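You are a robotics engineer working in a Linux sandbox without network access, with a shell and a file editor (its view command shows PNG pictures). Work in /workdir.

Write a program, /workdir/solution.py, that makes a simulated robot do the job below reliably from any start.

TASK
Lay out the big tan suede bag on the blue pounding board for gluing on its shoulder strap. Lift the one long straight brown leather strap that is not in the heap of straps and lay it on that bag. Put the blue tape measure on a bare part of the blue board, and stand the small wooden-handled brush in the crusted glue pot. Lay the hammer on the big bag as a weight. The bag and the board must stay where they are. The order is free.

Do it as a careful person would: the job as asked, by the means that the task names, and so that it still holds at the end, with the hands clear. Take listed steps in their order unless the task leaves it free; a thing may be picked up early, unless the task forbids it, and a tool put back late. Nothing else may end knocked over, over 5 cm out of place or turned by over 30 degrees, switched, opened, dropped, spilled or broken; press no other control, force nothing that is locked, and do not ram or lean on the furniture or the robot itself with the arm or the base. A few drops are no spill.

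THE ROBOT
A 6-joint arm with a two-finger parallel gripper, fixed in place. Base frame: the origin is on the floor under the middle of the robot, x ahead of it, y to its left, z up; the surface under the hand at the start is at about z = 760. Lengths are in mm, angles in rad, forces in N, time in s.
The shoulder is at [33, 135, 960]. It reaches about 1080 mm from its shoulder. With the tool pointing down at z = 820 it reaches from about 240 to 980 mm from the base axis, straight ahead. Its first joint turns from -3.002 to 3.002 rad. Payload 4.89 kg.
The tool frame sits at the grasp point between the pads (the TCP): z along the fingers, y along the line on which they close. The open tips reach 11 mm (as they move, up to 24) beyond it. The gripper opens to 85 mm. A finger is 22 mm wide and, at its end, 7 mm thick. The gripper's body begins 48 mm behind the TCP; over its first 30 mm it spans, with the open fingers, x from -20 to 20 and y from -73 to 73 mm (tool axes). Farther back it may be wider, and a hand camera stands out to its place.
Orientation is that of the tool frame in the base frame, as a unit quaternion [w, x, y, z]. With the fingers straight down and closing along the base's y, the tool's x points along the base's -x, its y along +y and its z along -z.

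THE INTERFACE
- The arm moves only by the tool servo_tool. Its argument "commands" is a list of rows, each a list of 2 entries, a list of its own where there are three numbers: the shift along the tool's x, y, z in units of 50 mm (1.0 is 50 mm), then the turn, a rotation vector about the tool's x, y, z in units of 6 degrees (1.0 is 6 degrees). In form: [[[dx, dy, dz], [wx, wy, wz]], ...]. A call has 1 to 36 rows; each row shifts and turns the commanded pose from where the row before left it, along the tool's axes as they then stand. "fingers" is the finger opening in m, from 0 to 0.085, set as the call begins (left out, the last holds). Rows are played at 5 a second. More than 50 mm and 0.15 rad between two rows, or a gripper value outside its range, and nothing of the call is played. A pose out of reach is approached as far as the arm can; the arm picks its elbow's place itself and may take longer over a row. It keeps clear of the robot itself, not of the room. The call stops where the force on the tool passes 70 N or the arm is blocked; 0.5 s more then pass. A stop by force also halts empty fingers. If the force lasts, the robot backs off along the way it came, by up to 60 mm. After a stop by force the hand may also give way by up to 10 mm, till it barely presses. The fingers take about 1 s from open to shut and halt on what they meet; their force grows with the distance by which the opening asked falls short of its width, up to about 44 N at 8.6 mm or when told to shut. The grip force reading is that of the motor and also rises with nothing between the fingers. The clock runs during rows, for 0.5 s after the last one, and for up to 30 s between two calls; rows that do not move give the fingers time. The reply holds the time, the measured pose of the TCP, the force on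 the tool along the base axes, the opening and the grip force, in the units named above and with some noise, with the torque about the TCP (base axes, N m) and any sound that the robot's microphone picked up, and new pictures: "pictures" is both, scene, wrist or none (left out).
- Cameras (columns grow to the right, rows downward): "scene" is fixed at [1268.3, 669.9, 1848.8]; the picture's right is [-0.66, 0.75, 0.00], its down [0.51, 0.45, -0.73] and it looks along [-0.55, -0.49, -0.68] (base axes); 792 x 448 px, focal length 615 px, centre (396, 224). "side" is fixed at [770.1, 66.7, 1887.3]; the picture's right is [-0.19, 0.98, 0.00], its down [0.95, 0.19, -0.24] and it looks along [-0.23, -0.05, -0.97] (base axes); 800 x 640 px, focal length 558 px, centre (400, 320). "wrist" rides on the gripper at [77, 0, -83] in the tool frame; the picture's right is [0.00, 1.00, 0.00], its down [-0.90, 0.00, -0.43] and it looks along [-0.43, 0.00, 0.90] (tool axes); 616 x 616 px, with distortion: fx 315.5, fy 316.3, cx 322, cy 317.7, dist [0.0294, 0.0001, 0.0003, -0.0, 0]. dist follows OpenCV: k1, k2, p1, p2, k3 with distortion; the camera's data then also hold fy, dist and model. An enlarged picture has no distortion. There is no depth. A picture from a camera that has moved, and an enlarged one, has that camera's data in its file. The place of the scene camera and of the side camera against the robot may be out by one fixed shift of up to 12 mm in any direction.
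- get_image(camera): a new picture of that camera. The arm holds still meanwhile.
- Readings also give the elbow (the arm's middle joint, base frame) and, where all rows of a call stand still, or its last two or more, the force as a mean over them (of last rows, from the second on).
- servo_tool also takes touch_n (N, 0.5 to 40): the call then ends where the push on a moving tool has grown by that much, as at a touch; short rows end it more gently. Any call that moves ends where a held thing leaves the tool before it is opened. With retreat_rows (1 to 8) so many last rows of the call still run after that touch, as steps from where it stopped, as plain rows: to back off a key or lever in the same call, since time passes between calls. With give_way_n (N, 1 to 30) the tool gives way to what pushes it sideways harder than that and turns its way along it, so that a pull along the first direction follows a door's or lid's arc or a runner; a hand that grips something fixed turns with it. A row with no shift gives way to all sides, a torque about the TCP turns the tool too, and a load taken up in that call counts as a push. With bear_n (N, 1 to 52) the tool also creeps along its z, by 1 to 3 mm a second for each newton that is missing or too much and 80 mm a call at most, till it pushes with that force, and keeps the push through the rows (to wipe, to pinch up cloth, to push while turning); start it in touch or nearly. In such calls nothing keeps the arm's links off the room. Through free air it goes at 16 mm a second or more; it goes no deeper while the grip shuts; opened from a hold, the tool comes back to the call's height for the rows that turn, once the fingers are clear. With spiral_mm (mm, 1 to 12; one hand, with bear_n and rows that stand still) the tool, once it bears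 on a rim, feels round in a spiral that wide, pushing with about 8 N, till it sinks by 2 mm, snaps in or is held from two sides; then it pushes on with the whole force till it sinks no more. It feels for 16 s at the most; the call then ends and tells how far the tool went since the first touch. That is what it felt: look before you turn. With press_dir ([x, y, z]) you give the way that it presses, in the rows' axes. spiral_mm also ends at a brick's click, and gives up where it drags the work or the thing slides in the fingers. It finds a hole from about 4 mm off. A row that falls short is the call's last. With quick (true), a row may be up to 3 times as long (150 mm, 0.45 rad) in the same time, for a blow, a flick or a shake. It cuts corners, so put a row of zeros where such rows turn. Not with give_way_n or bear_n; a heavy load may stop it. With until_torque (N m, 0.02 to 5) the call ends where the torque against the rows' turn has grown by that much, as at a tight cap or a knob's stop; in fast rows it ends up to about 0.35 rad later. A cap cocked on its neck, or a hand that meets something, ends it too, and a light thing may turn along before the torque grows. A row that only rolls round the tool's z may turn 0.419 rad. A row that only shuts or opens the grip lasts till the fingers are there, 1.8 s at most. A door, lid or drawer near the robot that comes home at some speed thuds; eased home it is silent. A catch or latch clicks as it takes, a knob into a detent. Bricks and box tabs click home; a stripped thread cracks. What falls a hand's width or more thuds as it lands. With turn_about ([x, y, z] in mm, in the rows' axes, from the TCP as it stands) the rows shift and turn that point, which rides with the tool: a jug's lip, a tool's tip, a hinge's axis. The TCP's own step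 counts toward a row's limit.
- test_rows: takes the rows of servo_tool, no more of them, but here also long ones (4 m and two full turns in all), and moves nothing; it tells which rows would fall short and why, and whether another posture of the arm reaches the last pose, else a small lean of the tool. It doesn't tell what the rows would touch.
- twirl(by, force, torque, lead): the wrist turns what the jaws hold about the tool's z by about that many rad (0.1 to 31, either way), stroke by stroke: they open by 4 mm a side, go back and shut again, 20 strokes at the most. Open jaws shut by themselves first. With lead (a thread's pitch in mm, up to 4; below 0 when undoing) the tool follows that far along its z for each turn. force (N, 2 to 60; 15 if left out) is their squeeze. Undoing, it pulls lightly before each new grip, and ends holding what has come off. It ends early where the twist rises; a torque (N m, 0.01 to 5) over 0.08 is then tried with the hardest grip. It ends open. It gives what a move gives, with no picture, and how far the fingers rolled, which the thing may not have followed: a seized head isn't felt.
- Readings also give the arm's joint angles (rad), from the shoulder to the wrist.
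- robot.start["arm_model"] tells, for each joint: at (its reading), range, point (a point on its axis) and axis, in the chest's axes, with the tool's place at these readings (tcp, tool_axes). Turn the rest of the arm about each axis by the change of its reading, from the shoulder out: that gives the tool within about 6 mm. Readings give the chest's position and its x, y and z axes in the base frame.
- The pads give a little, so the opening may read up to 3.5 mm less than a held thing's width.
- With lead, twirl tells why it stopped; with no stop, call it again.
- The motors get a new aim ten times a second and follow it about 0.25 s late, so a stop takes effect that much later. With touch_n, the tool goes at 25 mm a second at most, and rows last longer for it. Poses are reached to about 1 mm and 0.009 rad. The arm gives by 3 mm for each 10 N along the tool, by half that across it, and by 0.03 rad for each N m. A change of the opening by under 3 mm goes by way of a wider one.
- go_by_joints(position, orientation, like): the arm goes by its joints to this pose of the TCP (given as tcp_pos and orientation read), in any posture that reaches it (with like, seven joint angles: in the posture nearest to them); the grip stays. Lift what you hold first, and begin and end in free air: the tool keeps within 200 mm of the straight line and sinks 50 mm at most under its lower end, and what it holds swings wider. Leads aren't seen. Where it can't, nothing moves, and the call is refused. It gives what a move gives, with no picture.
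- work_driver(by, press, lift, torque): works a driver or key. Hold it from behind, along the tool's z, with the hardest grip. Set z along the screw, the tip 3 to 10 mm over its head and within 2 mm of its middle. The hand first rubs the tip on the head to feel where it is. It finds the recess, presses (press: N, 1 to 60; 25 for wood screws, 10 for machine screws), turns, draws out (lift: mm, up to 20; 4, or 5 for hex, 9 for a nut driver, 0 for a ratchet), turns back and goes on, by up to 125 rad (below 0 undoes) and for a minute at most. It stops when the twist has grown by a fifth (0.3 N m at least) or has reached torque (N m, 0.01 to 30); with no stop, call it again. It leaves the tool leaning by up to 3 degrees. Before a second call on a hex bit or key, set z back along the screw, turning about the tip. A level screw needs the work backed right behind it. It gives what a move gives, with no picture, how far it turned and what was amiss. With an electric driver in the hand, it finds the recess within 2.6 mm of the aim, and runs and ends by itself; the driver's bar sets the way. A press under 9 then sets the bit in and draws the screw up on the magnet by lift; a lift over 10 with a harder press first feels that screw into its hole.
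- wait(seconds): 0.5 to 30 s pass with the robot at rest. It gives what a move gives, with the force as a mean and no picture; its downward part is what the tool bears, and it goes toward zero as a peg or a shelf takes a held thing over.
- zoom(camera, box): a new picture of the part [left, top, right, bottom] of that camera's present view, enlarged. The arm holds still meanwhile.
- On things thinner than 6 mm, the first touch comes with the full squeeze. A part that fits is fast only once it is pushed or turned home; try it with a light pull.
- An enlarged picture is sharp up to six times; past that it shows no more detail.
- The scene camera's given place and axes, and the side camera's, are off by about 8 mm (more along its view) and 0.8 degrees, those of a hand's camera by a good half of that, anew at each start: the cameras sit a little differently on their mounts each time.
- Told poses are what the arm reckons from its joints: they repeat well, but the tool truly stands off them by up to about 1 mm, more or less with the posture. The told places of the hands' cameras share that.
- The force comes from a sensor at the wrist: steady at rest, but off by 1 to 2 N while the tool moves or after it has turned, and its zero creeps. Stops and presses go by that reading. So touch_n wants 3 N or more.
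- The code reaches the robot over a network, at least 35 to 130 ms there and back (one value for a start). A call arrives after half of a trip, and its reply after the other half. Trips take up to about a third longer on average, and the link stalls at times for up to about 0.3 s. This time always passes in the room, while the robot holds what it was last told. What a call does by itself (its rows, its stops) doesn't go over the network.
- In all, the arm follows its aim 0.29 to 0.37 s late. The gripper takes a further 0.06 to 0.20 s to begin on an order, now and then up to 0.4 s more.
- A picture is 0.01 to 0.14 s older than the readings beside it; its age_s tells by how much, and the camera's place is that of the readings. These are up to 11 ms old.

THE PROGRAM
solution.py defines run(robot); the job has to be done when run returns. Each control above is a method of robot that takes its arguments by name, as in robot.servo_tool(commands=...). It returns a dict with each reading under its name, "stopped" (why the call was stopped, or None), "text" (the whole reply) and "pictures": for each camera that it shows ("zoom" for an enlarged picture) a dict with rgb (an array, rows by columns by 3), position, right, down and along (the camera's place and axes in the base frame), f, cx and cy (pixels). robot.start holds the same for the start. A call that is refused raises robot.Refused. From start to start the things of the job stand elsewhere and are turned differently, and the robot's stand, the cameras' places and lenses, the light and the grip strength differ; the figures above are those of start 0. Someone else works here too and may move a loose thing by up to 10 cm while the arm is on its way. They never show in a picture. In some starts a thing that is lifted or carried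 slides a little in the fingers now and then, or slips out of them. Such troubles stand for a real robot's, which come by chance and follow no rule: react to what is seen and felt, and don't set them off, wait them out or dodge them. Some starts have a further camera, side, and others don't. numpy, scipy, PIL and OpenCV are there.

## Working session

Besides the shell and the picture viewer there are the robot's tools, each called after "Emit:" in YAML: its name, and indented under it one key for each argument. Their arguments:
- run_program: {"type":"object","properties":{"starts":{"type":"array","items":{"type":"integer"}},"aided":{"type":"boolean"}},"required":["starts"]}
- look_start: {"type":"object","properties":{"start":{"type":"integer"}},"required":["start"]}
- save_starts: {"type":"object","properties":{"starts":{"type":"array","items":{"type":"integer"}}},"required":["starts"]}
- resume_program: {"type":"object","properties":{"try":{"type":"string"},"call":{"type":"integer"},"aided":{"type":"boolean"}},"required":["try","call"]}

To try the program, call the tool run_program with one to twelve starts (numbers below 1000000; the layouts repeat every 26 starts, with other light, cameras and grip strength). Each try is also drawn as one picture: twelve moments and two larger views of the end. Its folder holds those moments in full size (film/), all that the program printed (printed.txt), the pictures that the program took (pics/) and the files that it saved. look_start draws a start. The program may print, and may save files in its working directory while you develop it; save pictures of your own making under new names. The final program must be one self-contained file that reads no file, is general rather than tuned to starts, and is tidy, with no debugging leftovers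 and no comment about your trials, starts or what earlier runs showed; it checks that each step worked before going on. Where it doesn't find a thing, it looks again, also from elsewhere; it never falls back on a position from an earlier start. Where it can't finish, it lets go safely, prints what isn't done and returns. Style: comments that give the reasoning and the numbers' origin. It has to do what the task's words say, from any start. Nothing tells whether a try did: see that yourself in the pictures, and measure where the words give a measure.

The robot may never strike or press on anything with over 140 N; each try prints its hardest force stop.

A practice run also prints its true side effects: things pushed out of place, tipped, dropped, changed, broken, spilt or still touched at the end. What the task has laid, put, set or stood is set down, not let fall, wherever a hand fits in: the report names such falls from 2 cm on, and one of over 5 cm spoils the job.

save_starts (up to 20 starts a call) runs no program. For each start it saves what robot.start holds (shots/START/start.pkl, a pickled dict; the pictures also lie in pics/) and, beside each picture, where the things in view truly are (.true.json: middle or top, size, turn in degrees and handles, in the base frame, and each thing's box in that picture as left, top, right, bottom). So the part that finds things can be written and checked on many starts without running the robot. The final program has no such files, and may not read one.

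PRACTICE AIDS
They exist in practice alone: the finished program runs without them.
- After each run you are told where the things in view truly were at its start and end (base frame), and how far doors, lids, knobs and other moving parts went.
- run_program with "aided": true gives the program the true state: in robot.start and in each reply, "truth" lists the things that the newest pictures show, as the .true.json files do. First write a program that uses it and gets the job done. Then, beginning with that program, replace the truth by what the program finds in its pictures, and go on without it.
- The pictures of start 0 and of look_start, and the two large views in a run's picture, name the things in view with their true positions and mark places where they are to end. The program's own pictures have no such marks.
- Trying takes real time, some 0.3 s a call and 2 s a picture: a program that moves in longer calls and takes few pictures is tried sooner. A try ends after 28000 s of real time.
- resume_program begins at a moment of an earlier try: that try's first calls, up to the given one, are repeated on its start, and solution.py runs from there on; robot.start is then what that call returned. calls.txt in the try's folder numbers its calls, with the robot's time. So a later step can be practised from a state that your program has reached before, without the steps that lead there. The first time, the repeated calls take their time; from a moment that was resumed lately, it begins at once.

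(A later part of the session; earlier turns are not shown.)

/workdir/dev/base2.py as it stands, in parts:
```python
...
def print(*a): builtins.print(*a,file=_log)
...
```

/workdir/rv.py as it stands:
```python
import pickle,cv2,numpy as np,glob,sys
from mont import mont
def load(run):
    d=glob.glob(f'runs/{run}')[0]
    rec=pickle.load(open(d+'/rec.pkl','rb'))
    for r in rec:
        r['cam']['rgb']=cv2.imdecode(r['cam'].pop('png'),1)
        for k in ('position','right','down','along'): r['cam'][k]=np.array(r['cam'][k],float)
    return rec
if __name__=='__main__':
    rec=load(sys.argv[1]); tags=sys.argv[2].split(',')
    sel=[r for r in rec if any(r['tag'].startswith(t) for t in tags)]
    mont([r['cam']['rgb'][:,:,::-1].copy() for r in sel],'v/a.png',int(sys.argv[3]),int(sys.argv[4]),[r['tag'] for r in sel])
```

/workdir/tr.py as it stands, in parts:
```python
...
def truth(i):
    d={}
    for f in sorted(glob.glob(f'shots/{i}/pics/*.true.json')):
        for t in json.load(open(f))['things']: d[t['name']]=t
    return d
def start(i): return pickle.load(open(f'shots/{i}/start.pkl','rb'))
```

View /workdir/start0/pics/000_side.png

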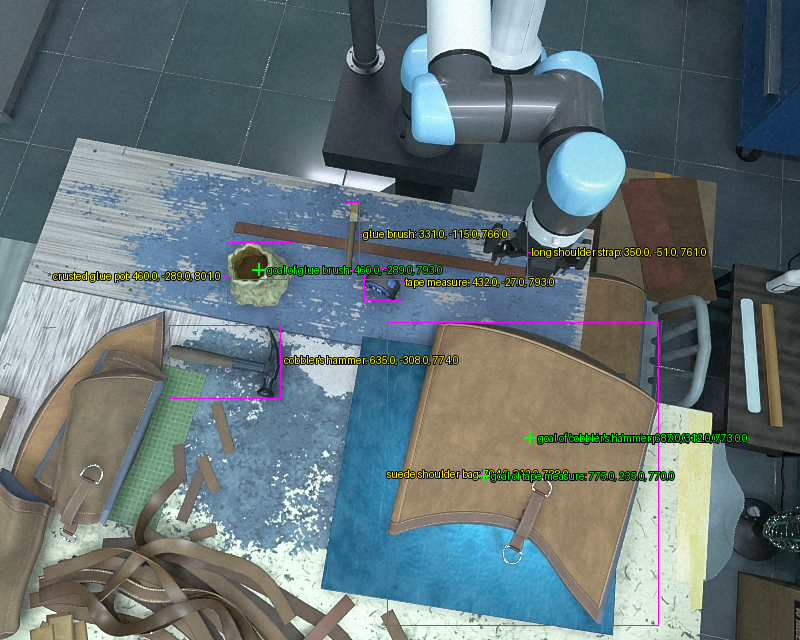

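```bash
cd /workdir && python lay.py && cat tr.py && python -c "
from tr import *
T=truth(0)
for k,v in T.items(): print(k,v)
"
```

```text
 0 base [110.   0.] hammer [ 685. -308.] 270 measure [482. -27.]  73 brush [ 381. -115.] 187 pot [ 510. -289.] 256 
 1 base [60.  0.] hammer [ 685. -308.] 270 measure [294. 113.]  58 brush [ 527. -167.] 124 pot [ 476. -441.]  34 
 2 base [60.  0.] hammer [ 685. -308.] 270 measure [500.  30.] 270 brush [ 510. -113.] 270 pot [ 550. -300.] 270 
 3 base [60.  0.] hammer [ 685. -308.] 270 measure [ 516. -143.]  91 brush [ 310. -195.] 259 pot [ 405. -466.] 100 
 4 base [ 60. 100.] hammer [ 685. -308.] 270 measure [ 520. -155.] 219 brush [354. -82.]  90 pot [ 488. -528.] 282 
 5 base [  60. -200.] hammer [ 685. -308.] 270 measure [285. 114.] 256 brush [ 338. -190.] 143 pot [ 510. -469.] 352 
 6 base [ 60. -50.] hammer [ 685. -308.] 270 measure [310. 178.] 206 brush [ 363. -183.] 138 pot [ 460. -514.] 236 
 7 base [43. 57.] hammer [ 685. -308.] 270 measure [316.  76.] 137 brush [ 466. -130.] 155 pot [ 398. -471.] 291 
 8 base [ 110. -100.] hammer [ 685. -308.] 270 measure [510. -73.] 112 brush [ 516. -176.]  27 pot [ 550. -300.] 270 
 9 base [110. -50.] hammer [ 685. -308.] 270 measure [482. -45.]  47 brush [ 330. -204.] 294 pot [ 502. -415.] 185 
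10 base [  60. -100.] hammer [ 685. -308.] 270 measure [448. -16.] 258 brush [ 533. -115.] 164 pot [ 478. -409.]  51 
11 base [60.  0.] hammer [ 685. -308.] 270 measure [311. -69.] 337 brush [ 503. -164.]  93 pot [ 500. -507.] 183 
12 base [110.  50.] hammer [ 685. -308.] 270 measure [523.  18.] 301 brush [ 466. -147.] 230 pot [ 507. -329.] 280 
13 base [60.  0.] hammer [ 685. -308.] 270 measure [342. -70.] 181 brush [ 478. -153.]  42 pot [ 489. -473.] 160 
14 base [  42. -143.] hammer [ 685. -308.] 270 measure [459. 202.] 225 brush [ 500. -334.] 357 pot [ 514. -513.]  96 
15 base [60.  0.] hammer [ 685. -308.] 270 measure [459. 233.] 200 brush [ 302. -139.] 117 pot [ 550. -300.] 270 
16 base [110.  50.] hammer [ 685. -308.] 270 measure [500.  30.] 270 brush [ 510. -113.] 270 pot [ 550. -300.] 270 
17 base [ 60. -50.] hammer [ 685. -308.] 270 measure [500.  30.] 270 brush [ 510. -113.] 270 pot [ 550. -300.] 270 
18 base [ 60. 100.] hammer [ 685. -308.] 270 measure [458.  57.]  91 brush [432. -91.]  53 pot [ 523. -364.] 258 
19 base [ 60. 200.] hammer [ 685. -308.] 270 measure [445. 240.] 107 brush [290. -31.]  84 pot [ 488. -487.] 120 
20 base [60.  0.] hammer [ 685. -308.] 270 measure [ 384. -114.] 167 brush [ 470. -146.]  78 pot [ 509. -430.]  62 
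21 base [60.  0.] hammer [ 685. -308.] 270 measure [468.  30.] 302 brush [ 308. -203.] 288 pot [ 485. -427.] 224 
22 base [ 60. 200.] hammer [ 685. -308.] 270 measure [323. 168.]  49 brush [361. -91.] 170 pot [ 498. -285.]  95 
23 base [60.  0.] hammer [ 685. -308.] 270 measure [341. -48.] 190 brush [ 481. -191.]  96 pot [ 448. -460.] 226 
24 base [ 60. -50.] hammer [ 685. -308.] 270 measure [349.  -2.]  83 brush [ 441. -157.] 113 pot [ 430. -495.] 148 
25 base [110.   0.] hammer [ 685. -308.] 270 measure [445.  43.]  95 brush [ 470. -116.] 187 pot [ 525. -259.] 173 
import json,pickle,numpy as np,glob
def truth(i):
    d={}
    for f in sorted(glob.glob(f'shots/{i}/pics/*.true.json')):
        for t in json.load(open(f))['things']: d[t['name']]=t
    return d
def start(i): return pickle.load(open(f'shots/{i}/start.pkl','rb'))
long shoulder strap {'name': 'long shoulder strap', 'centre': [350.0, -51.0, 761.0], 'corners': [[371.0, -370.0, 761.0], [355.0, 269.0, 761.0], [329.0, 269.0, 761.0], [345.0, -371.0, 761.0]], 'top_z': 765.0, 'own_corners': [[329.0, 269.0, 761.0], [345.0, -371.0, 761.0], [371.0, -370.0, 761.0], [355.0, 269.0, 761.0]], 'lies_open': 1.0, 'box': [-5, 123, 369, 163]}
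suede shoulder bag {'name': 'suede shoulder bag', 'centre': [704.0, 312.0, 788.0], 'corners': [[988.0, 489.0, 777.0], [574.0, 552.0, 788.0], [495.0, 103.0, 785.0], [909.0, 79.0, 778.0]], 'top_z': 852.0, 'box': [225, 266, 579, 531]}
tape measure {'name': 'tape measure', 'centre': [432.0, -27.0, 793.0], 'size': [72.0, 32.0, 67.0], 'yaw': 73.0, 'tilt': 1, 'foot_top_z': [760.0, 827.0], 'box': [60, 202, 152, 255]}
pounding board {'name': 'pounding board', 'top': [775.0, 235.0, 770.0], 'size': [520.0, 464.0], 'yaw': -87.0}
glue brush {'name': 'glue brush', 'centre': [331.0, -115.0, 766.0], 'size': [156.0, 17.0, 7.0], 'yaw': -173.0, 'tilt': 6, 'foot_top_z': [761.0, 771.0], 'box': [-6, 93, 46, 203]}
crusted glue pot {'name': 'crusted glue pot', 'centre': [460.0, -289.0, 801.0], 'size': [132.0, 132.0, 83.0], 'yaw': -104.0, 'tilt': 0, 'foot_top_z': [760.0, 843.0]}
cobbler's hammer {'name': "cobbler's hammer", 'centre': [635.0, -308.0, 774.0], 'size': [229.0, 142.0, 35.0], 'yaw': -90.0, 'tilt': 2, 'foot_top_z': [753.0, 795.0], 'box': [-3, 332, 51, 418]}
```

View /workdir/v/a.png

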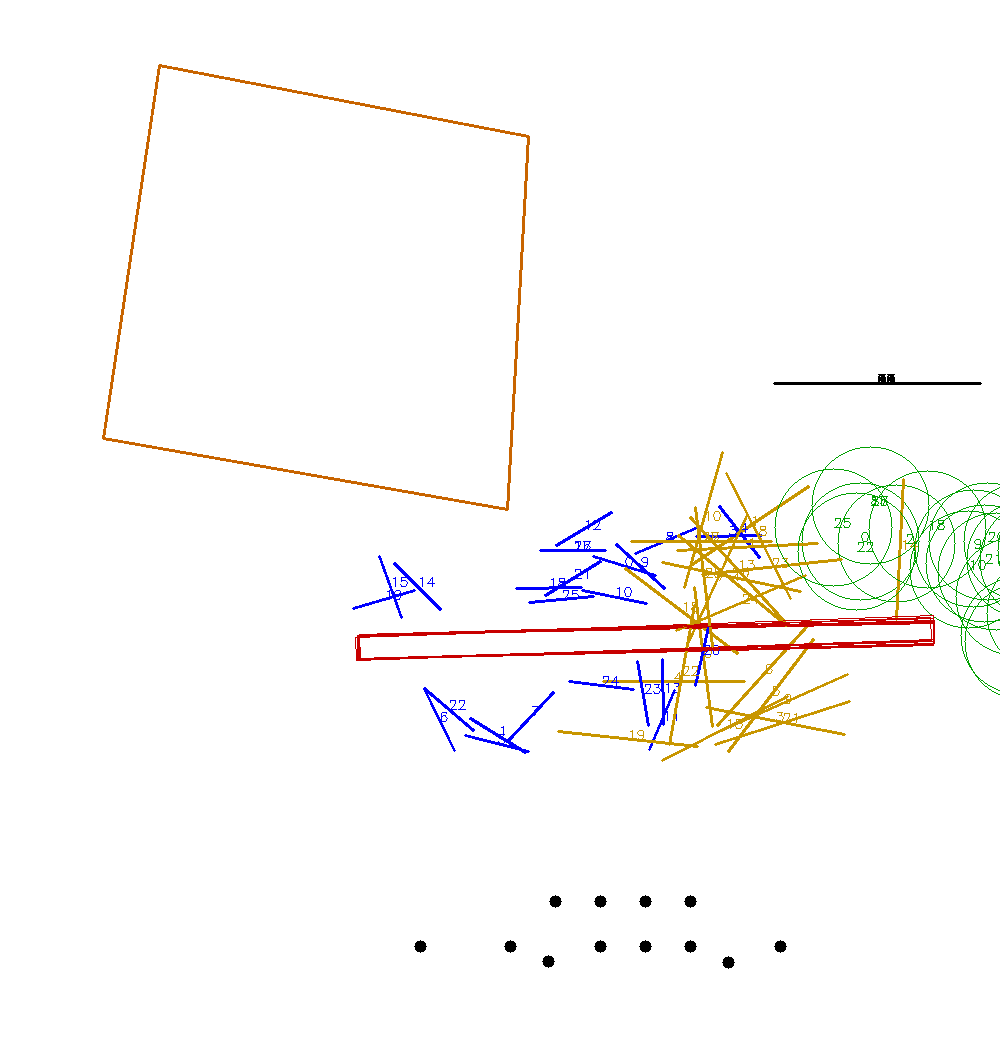

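```bash
cd /workdir && python rv.py 010_start5 "hammer low,hammer grip,hammer held,tape low,tape grip,tape held,brush low,brush held,pot,brush upright,brush in,brush done,strap low,strap held,end" 4 400; cat mont.py
```

```text
import cv2, numpy as np, sys, os
def mont(files, out, cols, w=None, labels=None):
    ims=[]
    for i,f in enumerate(files):
        im=cv2.imread(f) if isinstance(f,str) else f
        if im is None: im=np.zeros((100,100,3),np.uint8)
        if w: im=cv2.resize(im,(w,int(im.shape[0]*w/im.shape[1])),interpolation=cv2.INTER_AREA)
        im=im.copy()
        if labels: cv2.putText(im,str(labels[i]),(5,20),0,0.7,(0,0,255),2)
        ims.append(im)
    H=max(i.shape[0] for i in ims); W=max(i.shape[1] for i in ims)
    rows=(len(ims)+cols-1)//cols
    M=np.zeros((rows*H,cols*W,3),np.uint8)
    for k,im in enumerate(ims):
        M[k//cols*H:k//cols*H+im.shape[0],k%cols*W:k%cols*W+im.shape[1]]=im
    cv2.imwrite(out,M)
```

View /workdir/v/a.png

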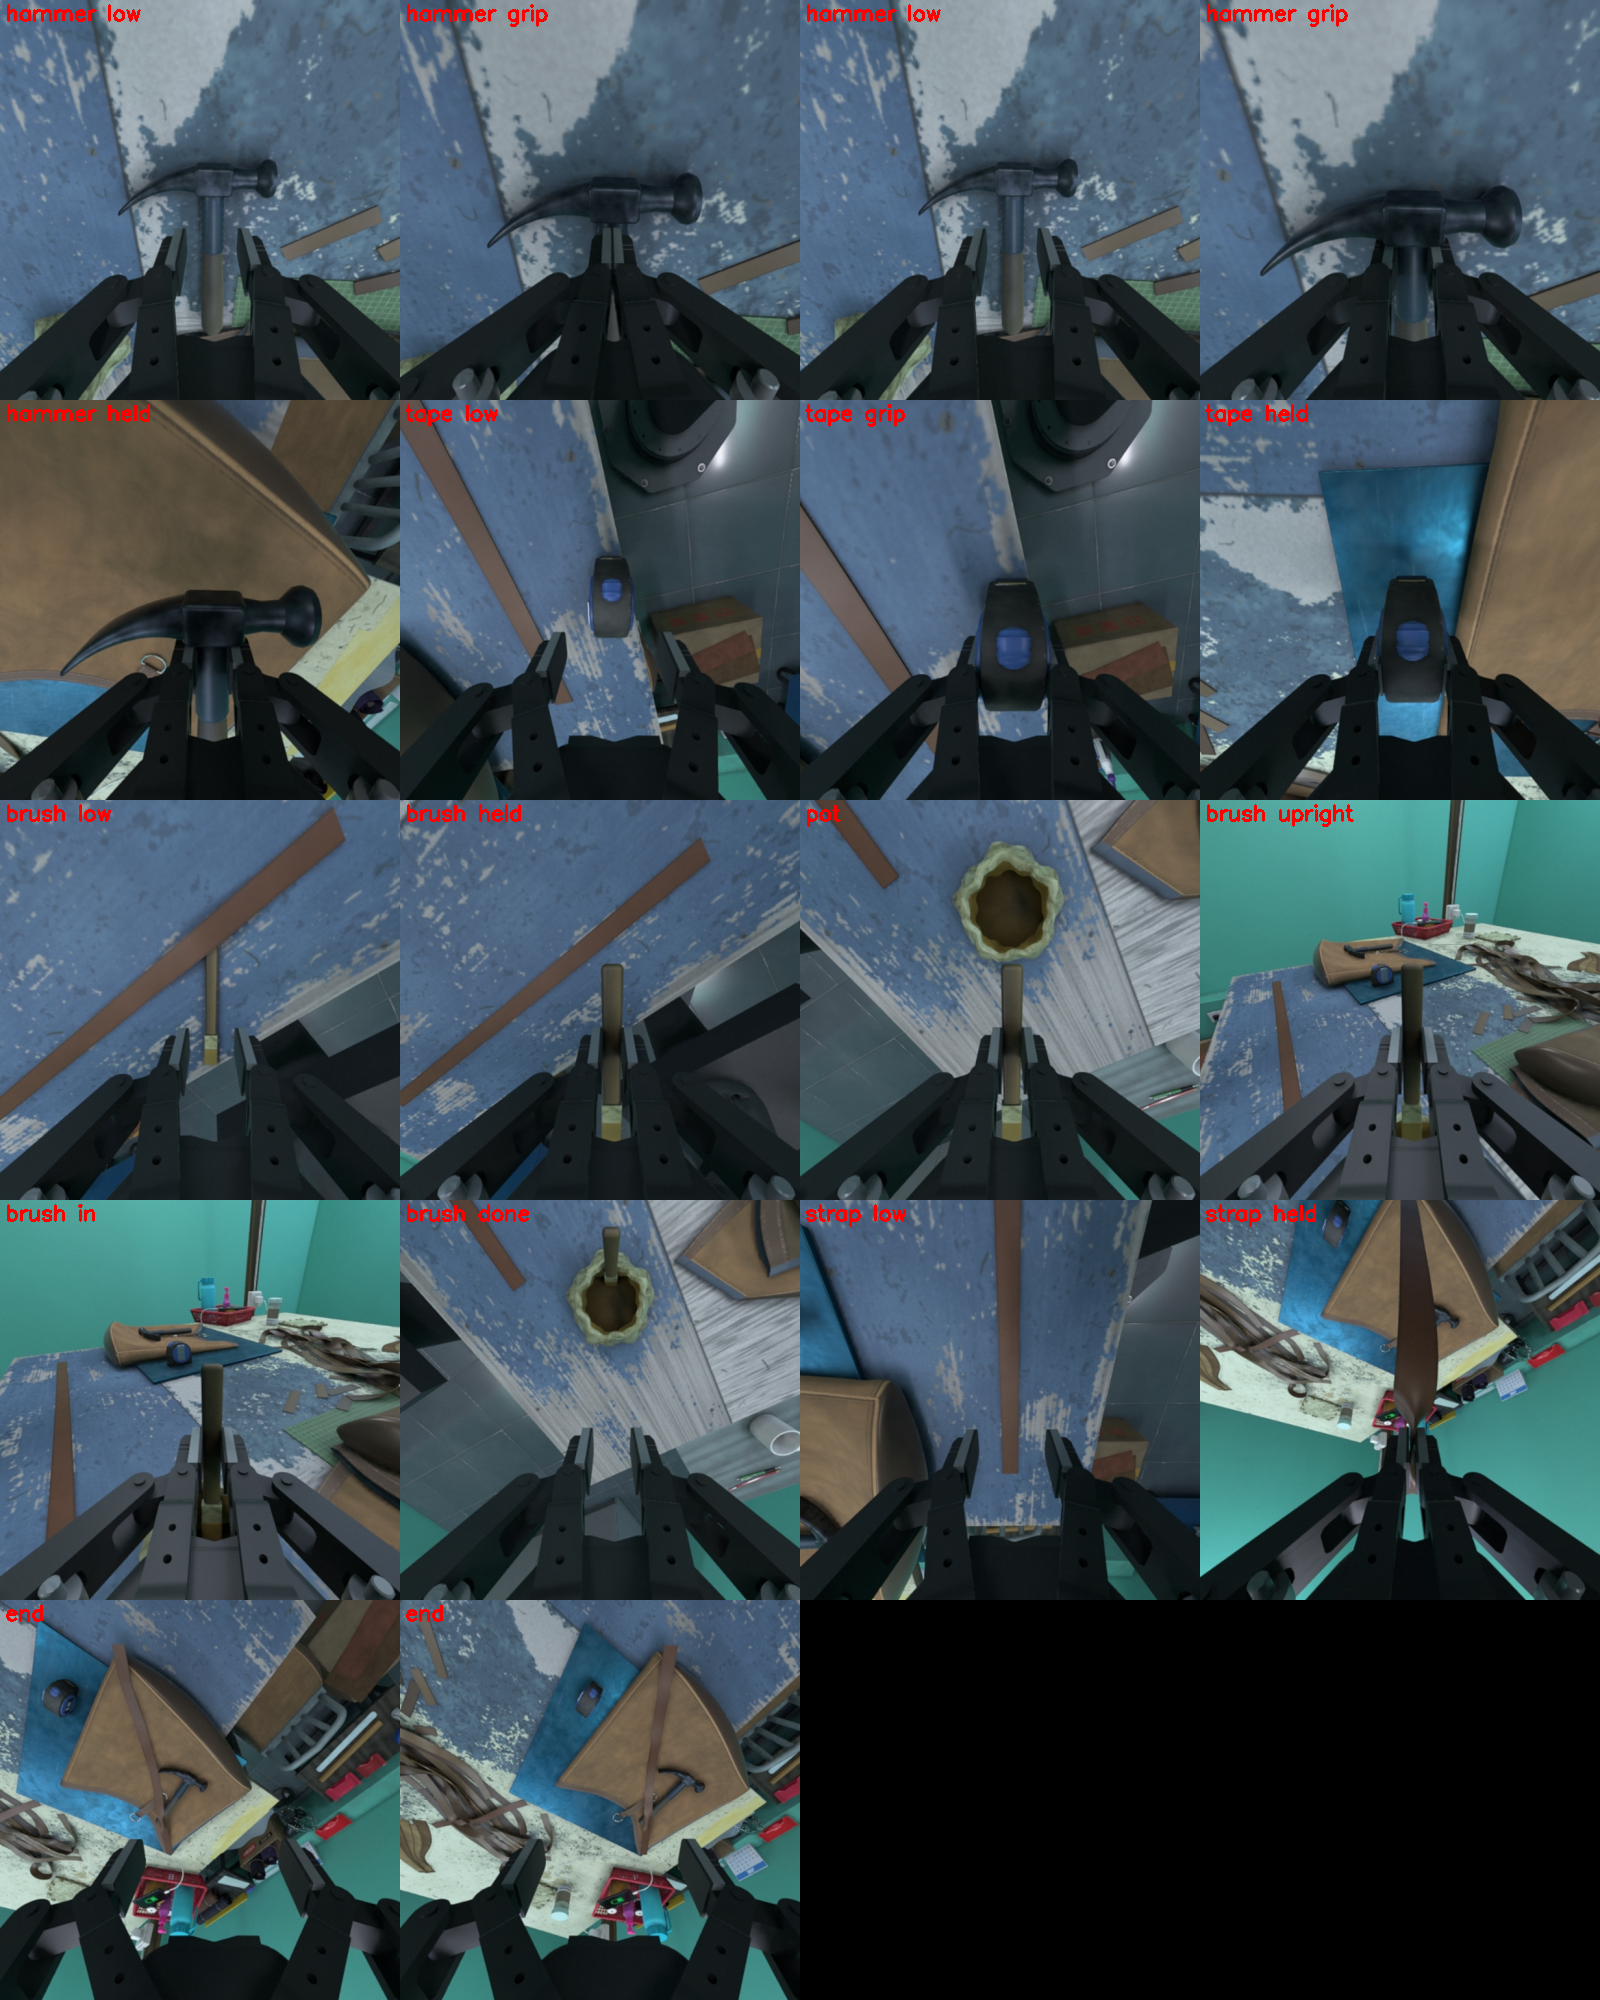

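```bash
cd /workdir && cat runs/010_*/log.txt | grep '^move\|^grip' | sed 's/.* t [0-9.]* //' | sed 's/[0-9.]\+/N/g' | sort | uniq -c | sort -rn | head; python -c "
from tr import *
s=set()
for i in range(40):
    r=start(i); m=r['arm_model']; j=m['joints'][0] if 'joints' in m else m
    s.add((tuple(np.round(r['chest position'],0)),str(j)[:200] if i<1 else '',truth(i).get('crusted glue pot',{}).get('foot_top_z',[0])[0], round(r['tcp_pos'][2]/10)))
for x in s: print(x)
print(start(0).keys())
"; cat runs/010_start5/log.txt | head -60; ls runs/010_start5
```

```text
    380 None
     30 stopped in row N: the force on the tool changed by as much as was aske
     12 stopped in row N: the force on the tool changed by as much as was ask
      1 stopped in row N: the force on the tool passed its limit at N N (the readings are from after the stop); the commanded pose is now the measured one
((np.float64(0.0), np.float64(-0.0), np.float64(960.0)), '', 760.0, 114)
((np.float64(0.0), np.float64(0.0), np.float64(960.0)), '', 760.0, 110)
((np.float64(-0.0), np.float64(0.0), np.float64(960.0)), '', 760.0, 107)
((np.float64(-0.0), np.float64(-0.0), np.float64(960.0)), '', 760.0, 113)
((np.float64(0.0), np.float64(-0.0), np.float64(960.0)), "{'at': [0.19583, -0.159, 0.0, 1.88129, 1.72526, 1.57184, 0.19687], 'range': [[-2.96706, 2.96706], [-1.65806, 1.95477], [0.0, 0.0], [0.03491, 2.86234], [-1.15192, 4.76475], [-2.96706, 2.96706], [-3.054", 760.0, 108)
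((np.float64(-0.0), np.float64(0.0), np.float64(960.0)), '', 760.0, 116)
((np.float64(-0.0), np.float64(0.0), np.float64(960.0)), '', 760.0, 106)
((np.float64(-0.0), np.float64(-0.0), np.float64(960.0)), '', 760.0, 109)
((np.float64(-0.0), np.float64(0.0), np.float64(960.0)), '', 760.0, 115)
((np.float64(-0.0), np.float64(0.0), np.float64(960.0)), '', 760.0, 112)
((np.float64(0.0), np.float64(-0.0), np.float64(960.0)), '', 760.0, 108)
((np.float64(0.0), np.float64(0.0), np.float64(960.0)), '', 760.0, 111)
dict_keys(['stopped', 'text', 'clock', 'tcp_pos', 'orientation', 'ft_force', 'torque', 'gripper_width', 'grip_force', 'joint angles', 'elbow', 'chest position', 'chest axes', 'pictures', 'arm_model'])
move [ 324.  -363.6 1199.9] err 0.7 F [1.6, -3.1, -3.1] w 85.2 t 2.8 None
move [ 488.2 -139.5 1200.7] err 0.9 F [0.1, -1.9, -0.6] w 85.2 t 5.3 None
move [ 487.6  138.9 1200. ] err 0.4 F [-0.7, 0.5, 1.9] w 85.2 t 7.9 None
move [ 325.1  364.4 1200.1] err 0.7 F [-1.6, 3.4, 3.8] w 85.2 t 10.4 None
move [ 459.4  549.7 1200.7] err 0.9 F [-1.8, 3.5, 4.1] w 85.2 t 12.8 None
move [ 706.9  210.4 1200.6] err 0.7 F [-0.5, 0.5, 1.0] w 85.2 t 16.0 None
move [ 707.1 -209.9 1200.8] err 0.9 F [-0.5, -0.6, -1.1] w 85.2 t 19.2 None
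move [ 458.7 -549.2 1198. ] err 2.4 F [0.9, -3.4, -3.2] w 85.2 t 22.3 None
move [ 520.9  518.1 1244.3] err 5.9 F [-1.0, 2.0, 2.9] w 85.2 t 29.1 None
move [ 691.9  286.9 1249.9] err 1.6 F [-2.2, 1.9, 3.1] w 85.2 t 31.6 None
move [ 697.3 -112.2 1006.4] err 2.0 F [2.1, -5.9, -5.6] w 85.2 t 36.0 None
move [699.1 -34.7 860.4] err 1.4 F [1.6, -6.4, -5.3] w 34.5 t 38.0 None
move [698.4 -35.9 815.3] err 0.7 F [2.1, -6.1, -5.5] w 34.5 t 39.1 None
move [699.1 -36.3 808.4] err 38.4 F [-0.7, 0.2, -0.5] w 34.5 t 40.5 stopped in row 4: the force on the tool changed by as much as was aske
move [699.  -36.2 810.6] err 0.2 F [-0.4, 0.1, -0.6] w 34.5 t 41.4 None
grip [699.  -36.3 810.6] F [0.0, -0.8, 0.0] w 0.0 19.1 t 43.1 None
move [698.2 -36.1 919.9] err 0.8 F [-0.3, -0.5, 0.2] w 0.0 t 45.1 None
LOST hammer
grip [698.2 -36.  919.9] F [-0.4, -0.5, -0.7] w 85.2 0.1 t 47.2 None
move [ 698.1  -35.8 1000.7] err 0.7 F [-0.6, 0.4, -0.5] w 85.2 t 48.3 None
   TRUE cobbler's hammer [685.0, -107.0, 774.0] -90.0 2  
move [ 698.7 -111.9 1005.9] err 1.1 F [0.0, 0.8, -0.4] w 85.2 t 50.2 None
move [698.5 -34.6 860.4] err 0.8 F [0.0, -0.5, 0.0] w 34.0 t 52.2 None
move [699.5 -34.9 815.4] err 0.6 F [-0.8, 0.0, 0.2] w 34.0 t 53.4 None
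move [699.8 -34.9 783.2] err 13.2 F [0.6, 0.3, 0.8] w 34.0 t 56.1 stopped in row 11: the force on the tool changed by as much as was ask
move [699.7 -35.3 785. ] err 0.5 F [1.0, -0.3, -0.5] w 34.0 t 57.0 None
grip [699.6 -35.3 785.2] F [0.4, -1.4, 0.5] w 18.0 24.0 t 58.5 None
move [699.3 -35.  920.7] err 0.8 F [1.2, 0.7, -3.3] w 18.0 t 60.7 None
move [684.6 587.1 920.6] err 0.9 F [-2.0, 6.0, 3.4] w 18.0 t 66.8 None
   TRUE cobbler's hammer [756.0, 598.0, 909.0] 20.0 2  
move [685.1 587.1 813. ] err 33.0 F [1.9, 0.4, -1.6] w 18.0 t 72.4 stopped in row 25: the force on the tool changed by as much as was ask
   TRUE cobbler's hammer [757.0, 598.0, 801.0] 19.0 7  
grip [685.1 587.5 812. ] F [1.1, 0.6, -0.4] w 34.0 0.0 t 74.2 None
move [ 684.7  586.7 1000. ] err 0.9 F [-0.6, 0.9, -0.5] w 34.5 t 75.9 None
move [ 643.   548.5 1007.6] err 0.8 F [-0.2, 2.5, 2.4] w 34.5 t 77.6 None
   TRUE cobbler's hammer [802.0, 569.0, 788.0] 1.0 3  
   TRUE suede shoulder bag [753.0, 512.0, 784.0] None None  
move [329.5 376.3 977. ] err 0.5 F [-1.8, 2.8, 2.8] w 34.5 t 80.6 None
move [285.1 314.3 880.4] err 0.5 F [-1.7, 3.4, 4.4] w 60.5 t 82.3 None
move [285.4 313.9 804.7] err 0.5 F [0.3, 1.0, 0.5] w 60.5 t 86.1 None
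grip [285.5 313.9 804.7] F [-0.9, 0.1, -0.8] w 32.0 24.1 t 87.8 None
move [284.7 313.3 889.9] err 0.8 F [0.0, 0.4, -3.6] w 32.0 t 89.4 None
move [704.7 236.3 890.3] err 1.5 F [1.2, -4.3, -8.7] w 32.0 t 93.9 None
   TRUE tape measure [704.0, 237.0, 873.0] -180.0 0  
move [703.6 235.2 835.1] err 0.5 F [1.9, -4.0, -7.6] w 32.0 t 95.1 None
move [703.6 235.7 820.4] err 40.4 F [0.5, 0.2, -2.9] w 32.0 t 96.9 stopped in row 6: the force on the tool changed by as much as was aske
grip [703.6 235.7 820.4] F [0.3, -0.2, -1.0] w 60.5 0.2 t 98.8 None
move [ 703.6  235.7 1000.2] err 0.2 F [0.6, 0.9, -0.1] w 60.5 t 100.3 None
move [775.5 261.5 976.6] err 0.9 F [0.2, 0.9, 0.9] w 60.5 t 102.0 None
   TRUE tape measure [703.0, 237.0, 803.0] 180.0 1  
move [415.1  14.6 978. ] err 2.1 F [1.4, 0.1, -0.3] w 60.5 t 105.4 None
move [357.8  -5.4 880.8] err 0.9 F [-2.6, 7.5, 7.2] w 30.5 t 110.1 None
move [357.6  -5.5 799.8] err 0.6 F [-2.7, 7.8, 7.4] w 30.5 t 111.3 None
move [358.6  -4.9 783.4] err 13.4 F [1.2, -1.3, 1.1] w 30.5 t 113.4 stopped in row 8: the force on the tool changed by as much as was aske
move [358.6  -4.6 784.8] err 0.3 F [0.1, -0.2, -0.1] w 30.5 t 114.3 None
grip [358.6  -4.7 784.8] F [1.1, -0.1, 0.3] w 12.8 24.4 t 116.1 None
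move [357.   -4.3 949.7] err 1.3 F [0.4, 0.4, 0.0] w 12.8 t 118.6 None
   TRUE glue brush [337.0, 11.0, 929.0] 143.0 0  
move [ 471.7 -335.5  958.8] err 2.2 F [5.7, -13.8, -15.5] w 12.8 t 126.4 None
move [ 504.9 -277.1  974.4] err 0.6 F [7.9, -17.6, -10.7] w 12.8 t 129.8 None
calls.txt
film
film.png
log.txt
pics
printed.txt
rec.pkl
solution.py
```

```bash
cd /workdir && grep -h "stopped\|left the tool" runs/010_start5/calls.txt | head -3; head -5 runs/010_start5/calls.txt; grep -rh "left the tool" runs/*/log.txt runs/*/printed.txt | head -3; cat runs/005_start3/printed.txt | head -40; python -c "
from tr import *
print(start(0)['arm_model'])"
```

```text
1 2.8 s servo_tool
2 5.3 s servo_tool
3 7.9 s servo_tool
4 10.4 s servo_tool
5 12.8 s servo_tool
move [693.4   8.2 930.3] want [725.  35. 930.] F [-2.5, 1.4, 0.6] Tq [-0.1, -0.34, 0.02] w 0.0 33.7 t 13.6 stopped in row 12: the held thing left the tool; the commanded pose is now the measured one
move [ 699.1 -258.5  929.8] want [ 699. -258.  930.] F [0.2, -0.4, -0.9] Tq [0.07, 0.03, -0.01] w 0.0 34.1 t 63.4 stopped in row 8: the held thing left the tool; the commanded pose is now the measured one
stopped in row 8: the held thing left the tool; the commanded pose is now the measured one
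move [399.9 -50.6 900.3] want [400.  -50.9 900. ] F [-4.7, -0.1, 1.7] Tq [0.06, -0.65, 0.01] w 45.4 0.0 t 3.2 None
move [399.7 -51.7 795.2] want [400.  -50.9 795. ] F [-4.7, -0.2, 1.6] Tq [0.08, -0.66, 0.04] w 45.4 0.1 t 5.1 None
move [400.2 -51.4 781.8] want [400.  -50.9 770. ] F [1.2, -0.1, 1.0] Tq [0.02, 0.14, -0.02] w 45.4 0.0 t 7.1 stopped in row 7: the force on the tool changed by as much as was asked; the commanded pose now lies on the row's line, as far along as the tool got
move [400.1 -51.3 783.7] want [400.  -50.9 783.8] F [0.3, -0.4, -0.1] Tq [0.07, 0.07, -0.01] w 45.4 0.1 t 8.1 None
grip [399.6 -50.8 784.1] F [0.7, -0.8, 0.2] w 3.2 42.1 t 10.0 None
move [ 399.7  -51.9 1180. ] want [ 400.   -50.9 1180. ] F [0.4, -0.1, -1.4] Tq [0.02, 0.07, -0.06] w 3.2 42.1 t 13.6 None
move [ 789.5  296.9 1181.6] want [ 791.5  296.  1180. ] F [1.7, -0.2, -1.5] Tq [0.03, 0.23, 0.04] w 3.2 42.0 t 18.5 None
grip [ 789.4  296.8 1181.3] F [2.5, 0.2, -1.6] w 3.2 41.5 t 20.0 None
    [792.0, 297.0, 1048.0] [[861.0, 344.0, 896.0], [718.0, 269.0, 894.0], [733.0, 248.0, 894.0], [877.0, 324.0, 898.0]] 0.26
move [ 791.4  295.9 1080.4] want [ 791.5  296.  1080. ] F [2.6, -0.3, -0.8] Tq [0.04, 0.37, 0.05] w 3.2 41.7 t 22.2 None
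grip [ 791.5  295.9 1080.3] F [2.9, -0.3, -1.6] w 3.2 41.2 t 23.6 None
    [795.0, 288.0, 949.0] [[879.0, 318.0, 796.0], [722.0, 270.0, 798.0], [738.0, 249.0, 798.0], [894.0, 298.0, 800.0]] 0.29
move [ 791.7  295.8 1019.8] want [ 791.5  296.  1020. ] F [2.9, -0.3, -1.3] Tq [0.03, 0.42, 0.07] w 3.2 41.9 t 25.4 None
grip [ 791.6  295.8 1019.8] F [2.7, 0.0, -0.9] w 3.2 41.9 t 26.7 None
    [792.0, 298.0, 905.0] [[842.0, 356.0, 783.0], [726.0, 276.0, 792.0], [744.0, 257.0, 793.0], [857.0, 335.0, 781.0]] 0.49
move [791.4 295.7 960.5] want [791.5 296.  960. ] F [2.7, 0.1, -1.3] Tq [-0.04, 0.39, 0.06] w 3.2 41.9 t 28.3 None
grip [791.5 295.8 960.8] F [3.0, 0.0, -1.5] w 3.2 41.5 t 29.6 None
    [791.0, 298.0, 868.0] [[842.0, 356.0, 782.0], [728.0, 276.0, 791.0], [746.0, 257.0, 794.0], [857.0, 335.0, 783.0]] 0.57
move [791.2 296.7 899.5] want [791.5 296.  900. ] F [2.1, -0.7, -0.9] Tq [0.07, 0.31, 0.05] w 3.2 41.7 t 31.4 None
grip [791.3 296.7 899.7] F [2.4, -0.5, -0.8] w 3.2 41.7 t 32.8 None
    [793.0, 298.0, 839.0] [[842.0, 356.0, 783.0], [728.0, 275.0, 791.0], [746.0, 257.0, 794.0], [857.0, 335.0, 783.0]] 0.65
move [792.1 295.7 849.7] want [791.5 296.  850. ] F [2.9, 0.0, -1.1] Tq [-0.02, 0.41, 0.07] w 3.2 42.4 t 34.4 None
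grip [792.  295.7 849.7] F [2.9, -0.5, -1.2] w 3.2 41.6 t 35.7 None
    [795.0, 298.0, 819.0] [[842.0, 356.0, 785.0], [728.0, 275.0, 791.0], [746.0, 257.0, 794.0], [857.0, 335.0, 783.0]] 0.67
move [791.5 296.6 798.4] want [791.5 296.  790. ] F [-0.9, -0.2, 1.4] Tq [0.04, -0.07, 0.06] w 3.2 42.1 t 38.9 stopped in row 12: the force on the tool changed by as much as was asked; the commanded pose now lies on the row's line, as far along as the tool got
grip [791.5 296.6 798.4] F [-0.4, -0.3, 1.6] w 3.2 41.7 t 40.2 None
    [795.0, 300.0, 798.0] [[841.0, 356.0, 778.0], [727.0, 275.0, 782.0], [745.0, 256.0, 781.0], [856.0, 335.0, 778.0]] 0.63
grip [791.7 296.  797.9] F [-0.1, -0.3, 0.5] w 44.6 0.0 t 42.6 None
move [791.4 297.2 897.7] want [791.7 296.  897.9] F [-0.3, -0.4, -0.4] Tq [0.05, -0.02, -0.03] w 44.6 0.1 t 44.1 None
move [ 700.6  250.1 1100.6] want [ 700  250 1100] F [1.0, 0.4, -0.8] Tq [-0.09, 0.16, -0.05] w 85.0 0.1 t 46.2 None
{'at': [0.19583, -0.159, 0.0, 1.88129, 1.72526, 1.57184, 0.19687], 'range': [[-2.96706, 2.96706], [-1.65806, 1.95477], [0.0, 0.0], [0.03491, 2.86234], [-1.15192, 4.76475], [-2.96706, 2.96706], [-3.05433, 3.05433]], 'point': [[60.0, 0.0, 0.0], [33.1, 135.4, 0.0], [33.1, 135.4, 0.0], [-7.3, -6.2, 419.6], [372.8, 69.2, 360.5], [348.0, 193.8, 360.5], [446.4, 213.2, 260.8]], 'axis': [[0.0, 0.0, 1.0], [-0.1946, 0.9809, 0.0], [0.0, 0.0, 0.0], [-0.1946, 0.9809, 0.0], [0.1946, -0.9809, 0.0], [-0.9809, -0.1946, -0.0029], [0.0031, -0.0005, -1.0]], 'slides': [False, False, False, False, False, False, False], 'tcp': [446.9, 213.1, 118.7], 'tool_axes': [[-1.0, 0.001, -0.0031], [0.001, 1.0, -0.0005], [0.0031, -0.0005, -1.0]]}
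```

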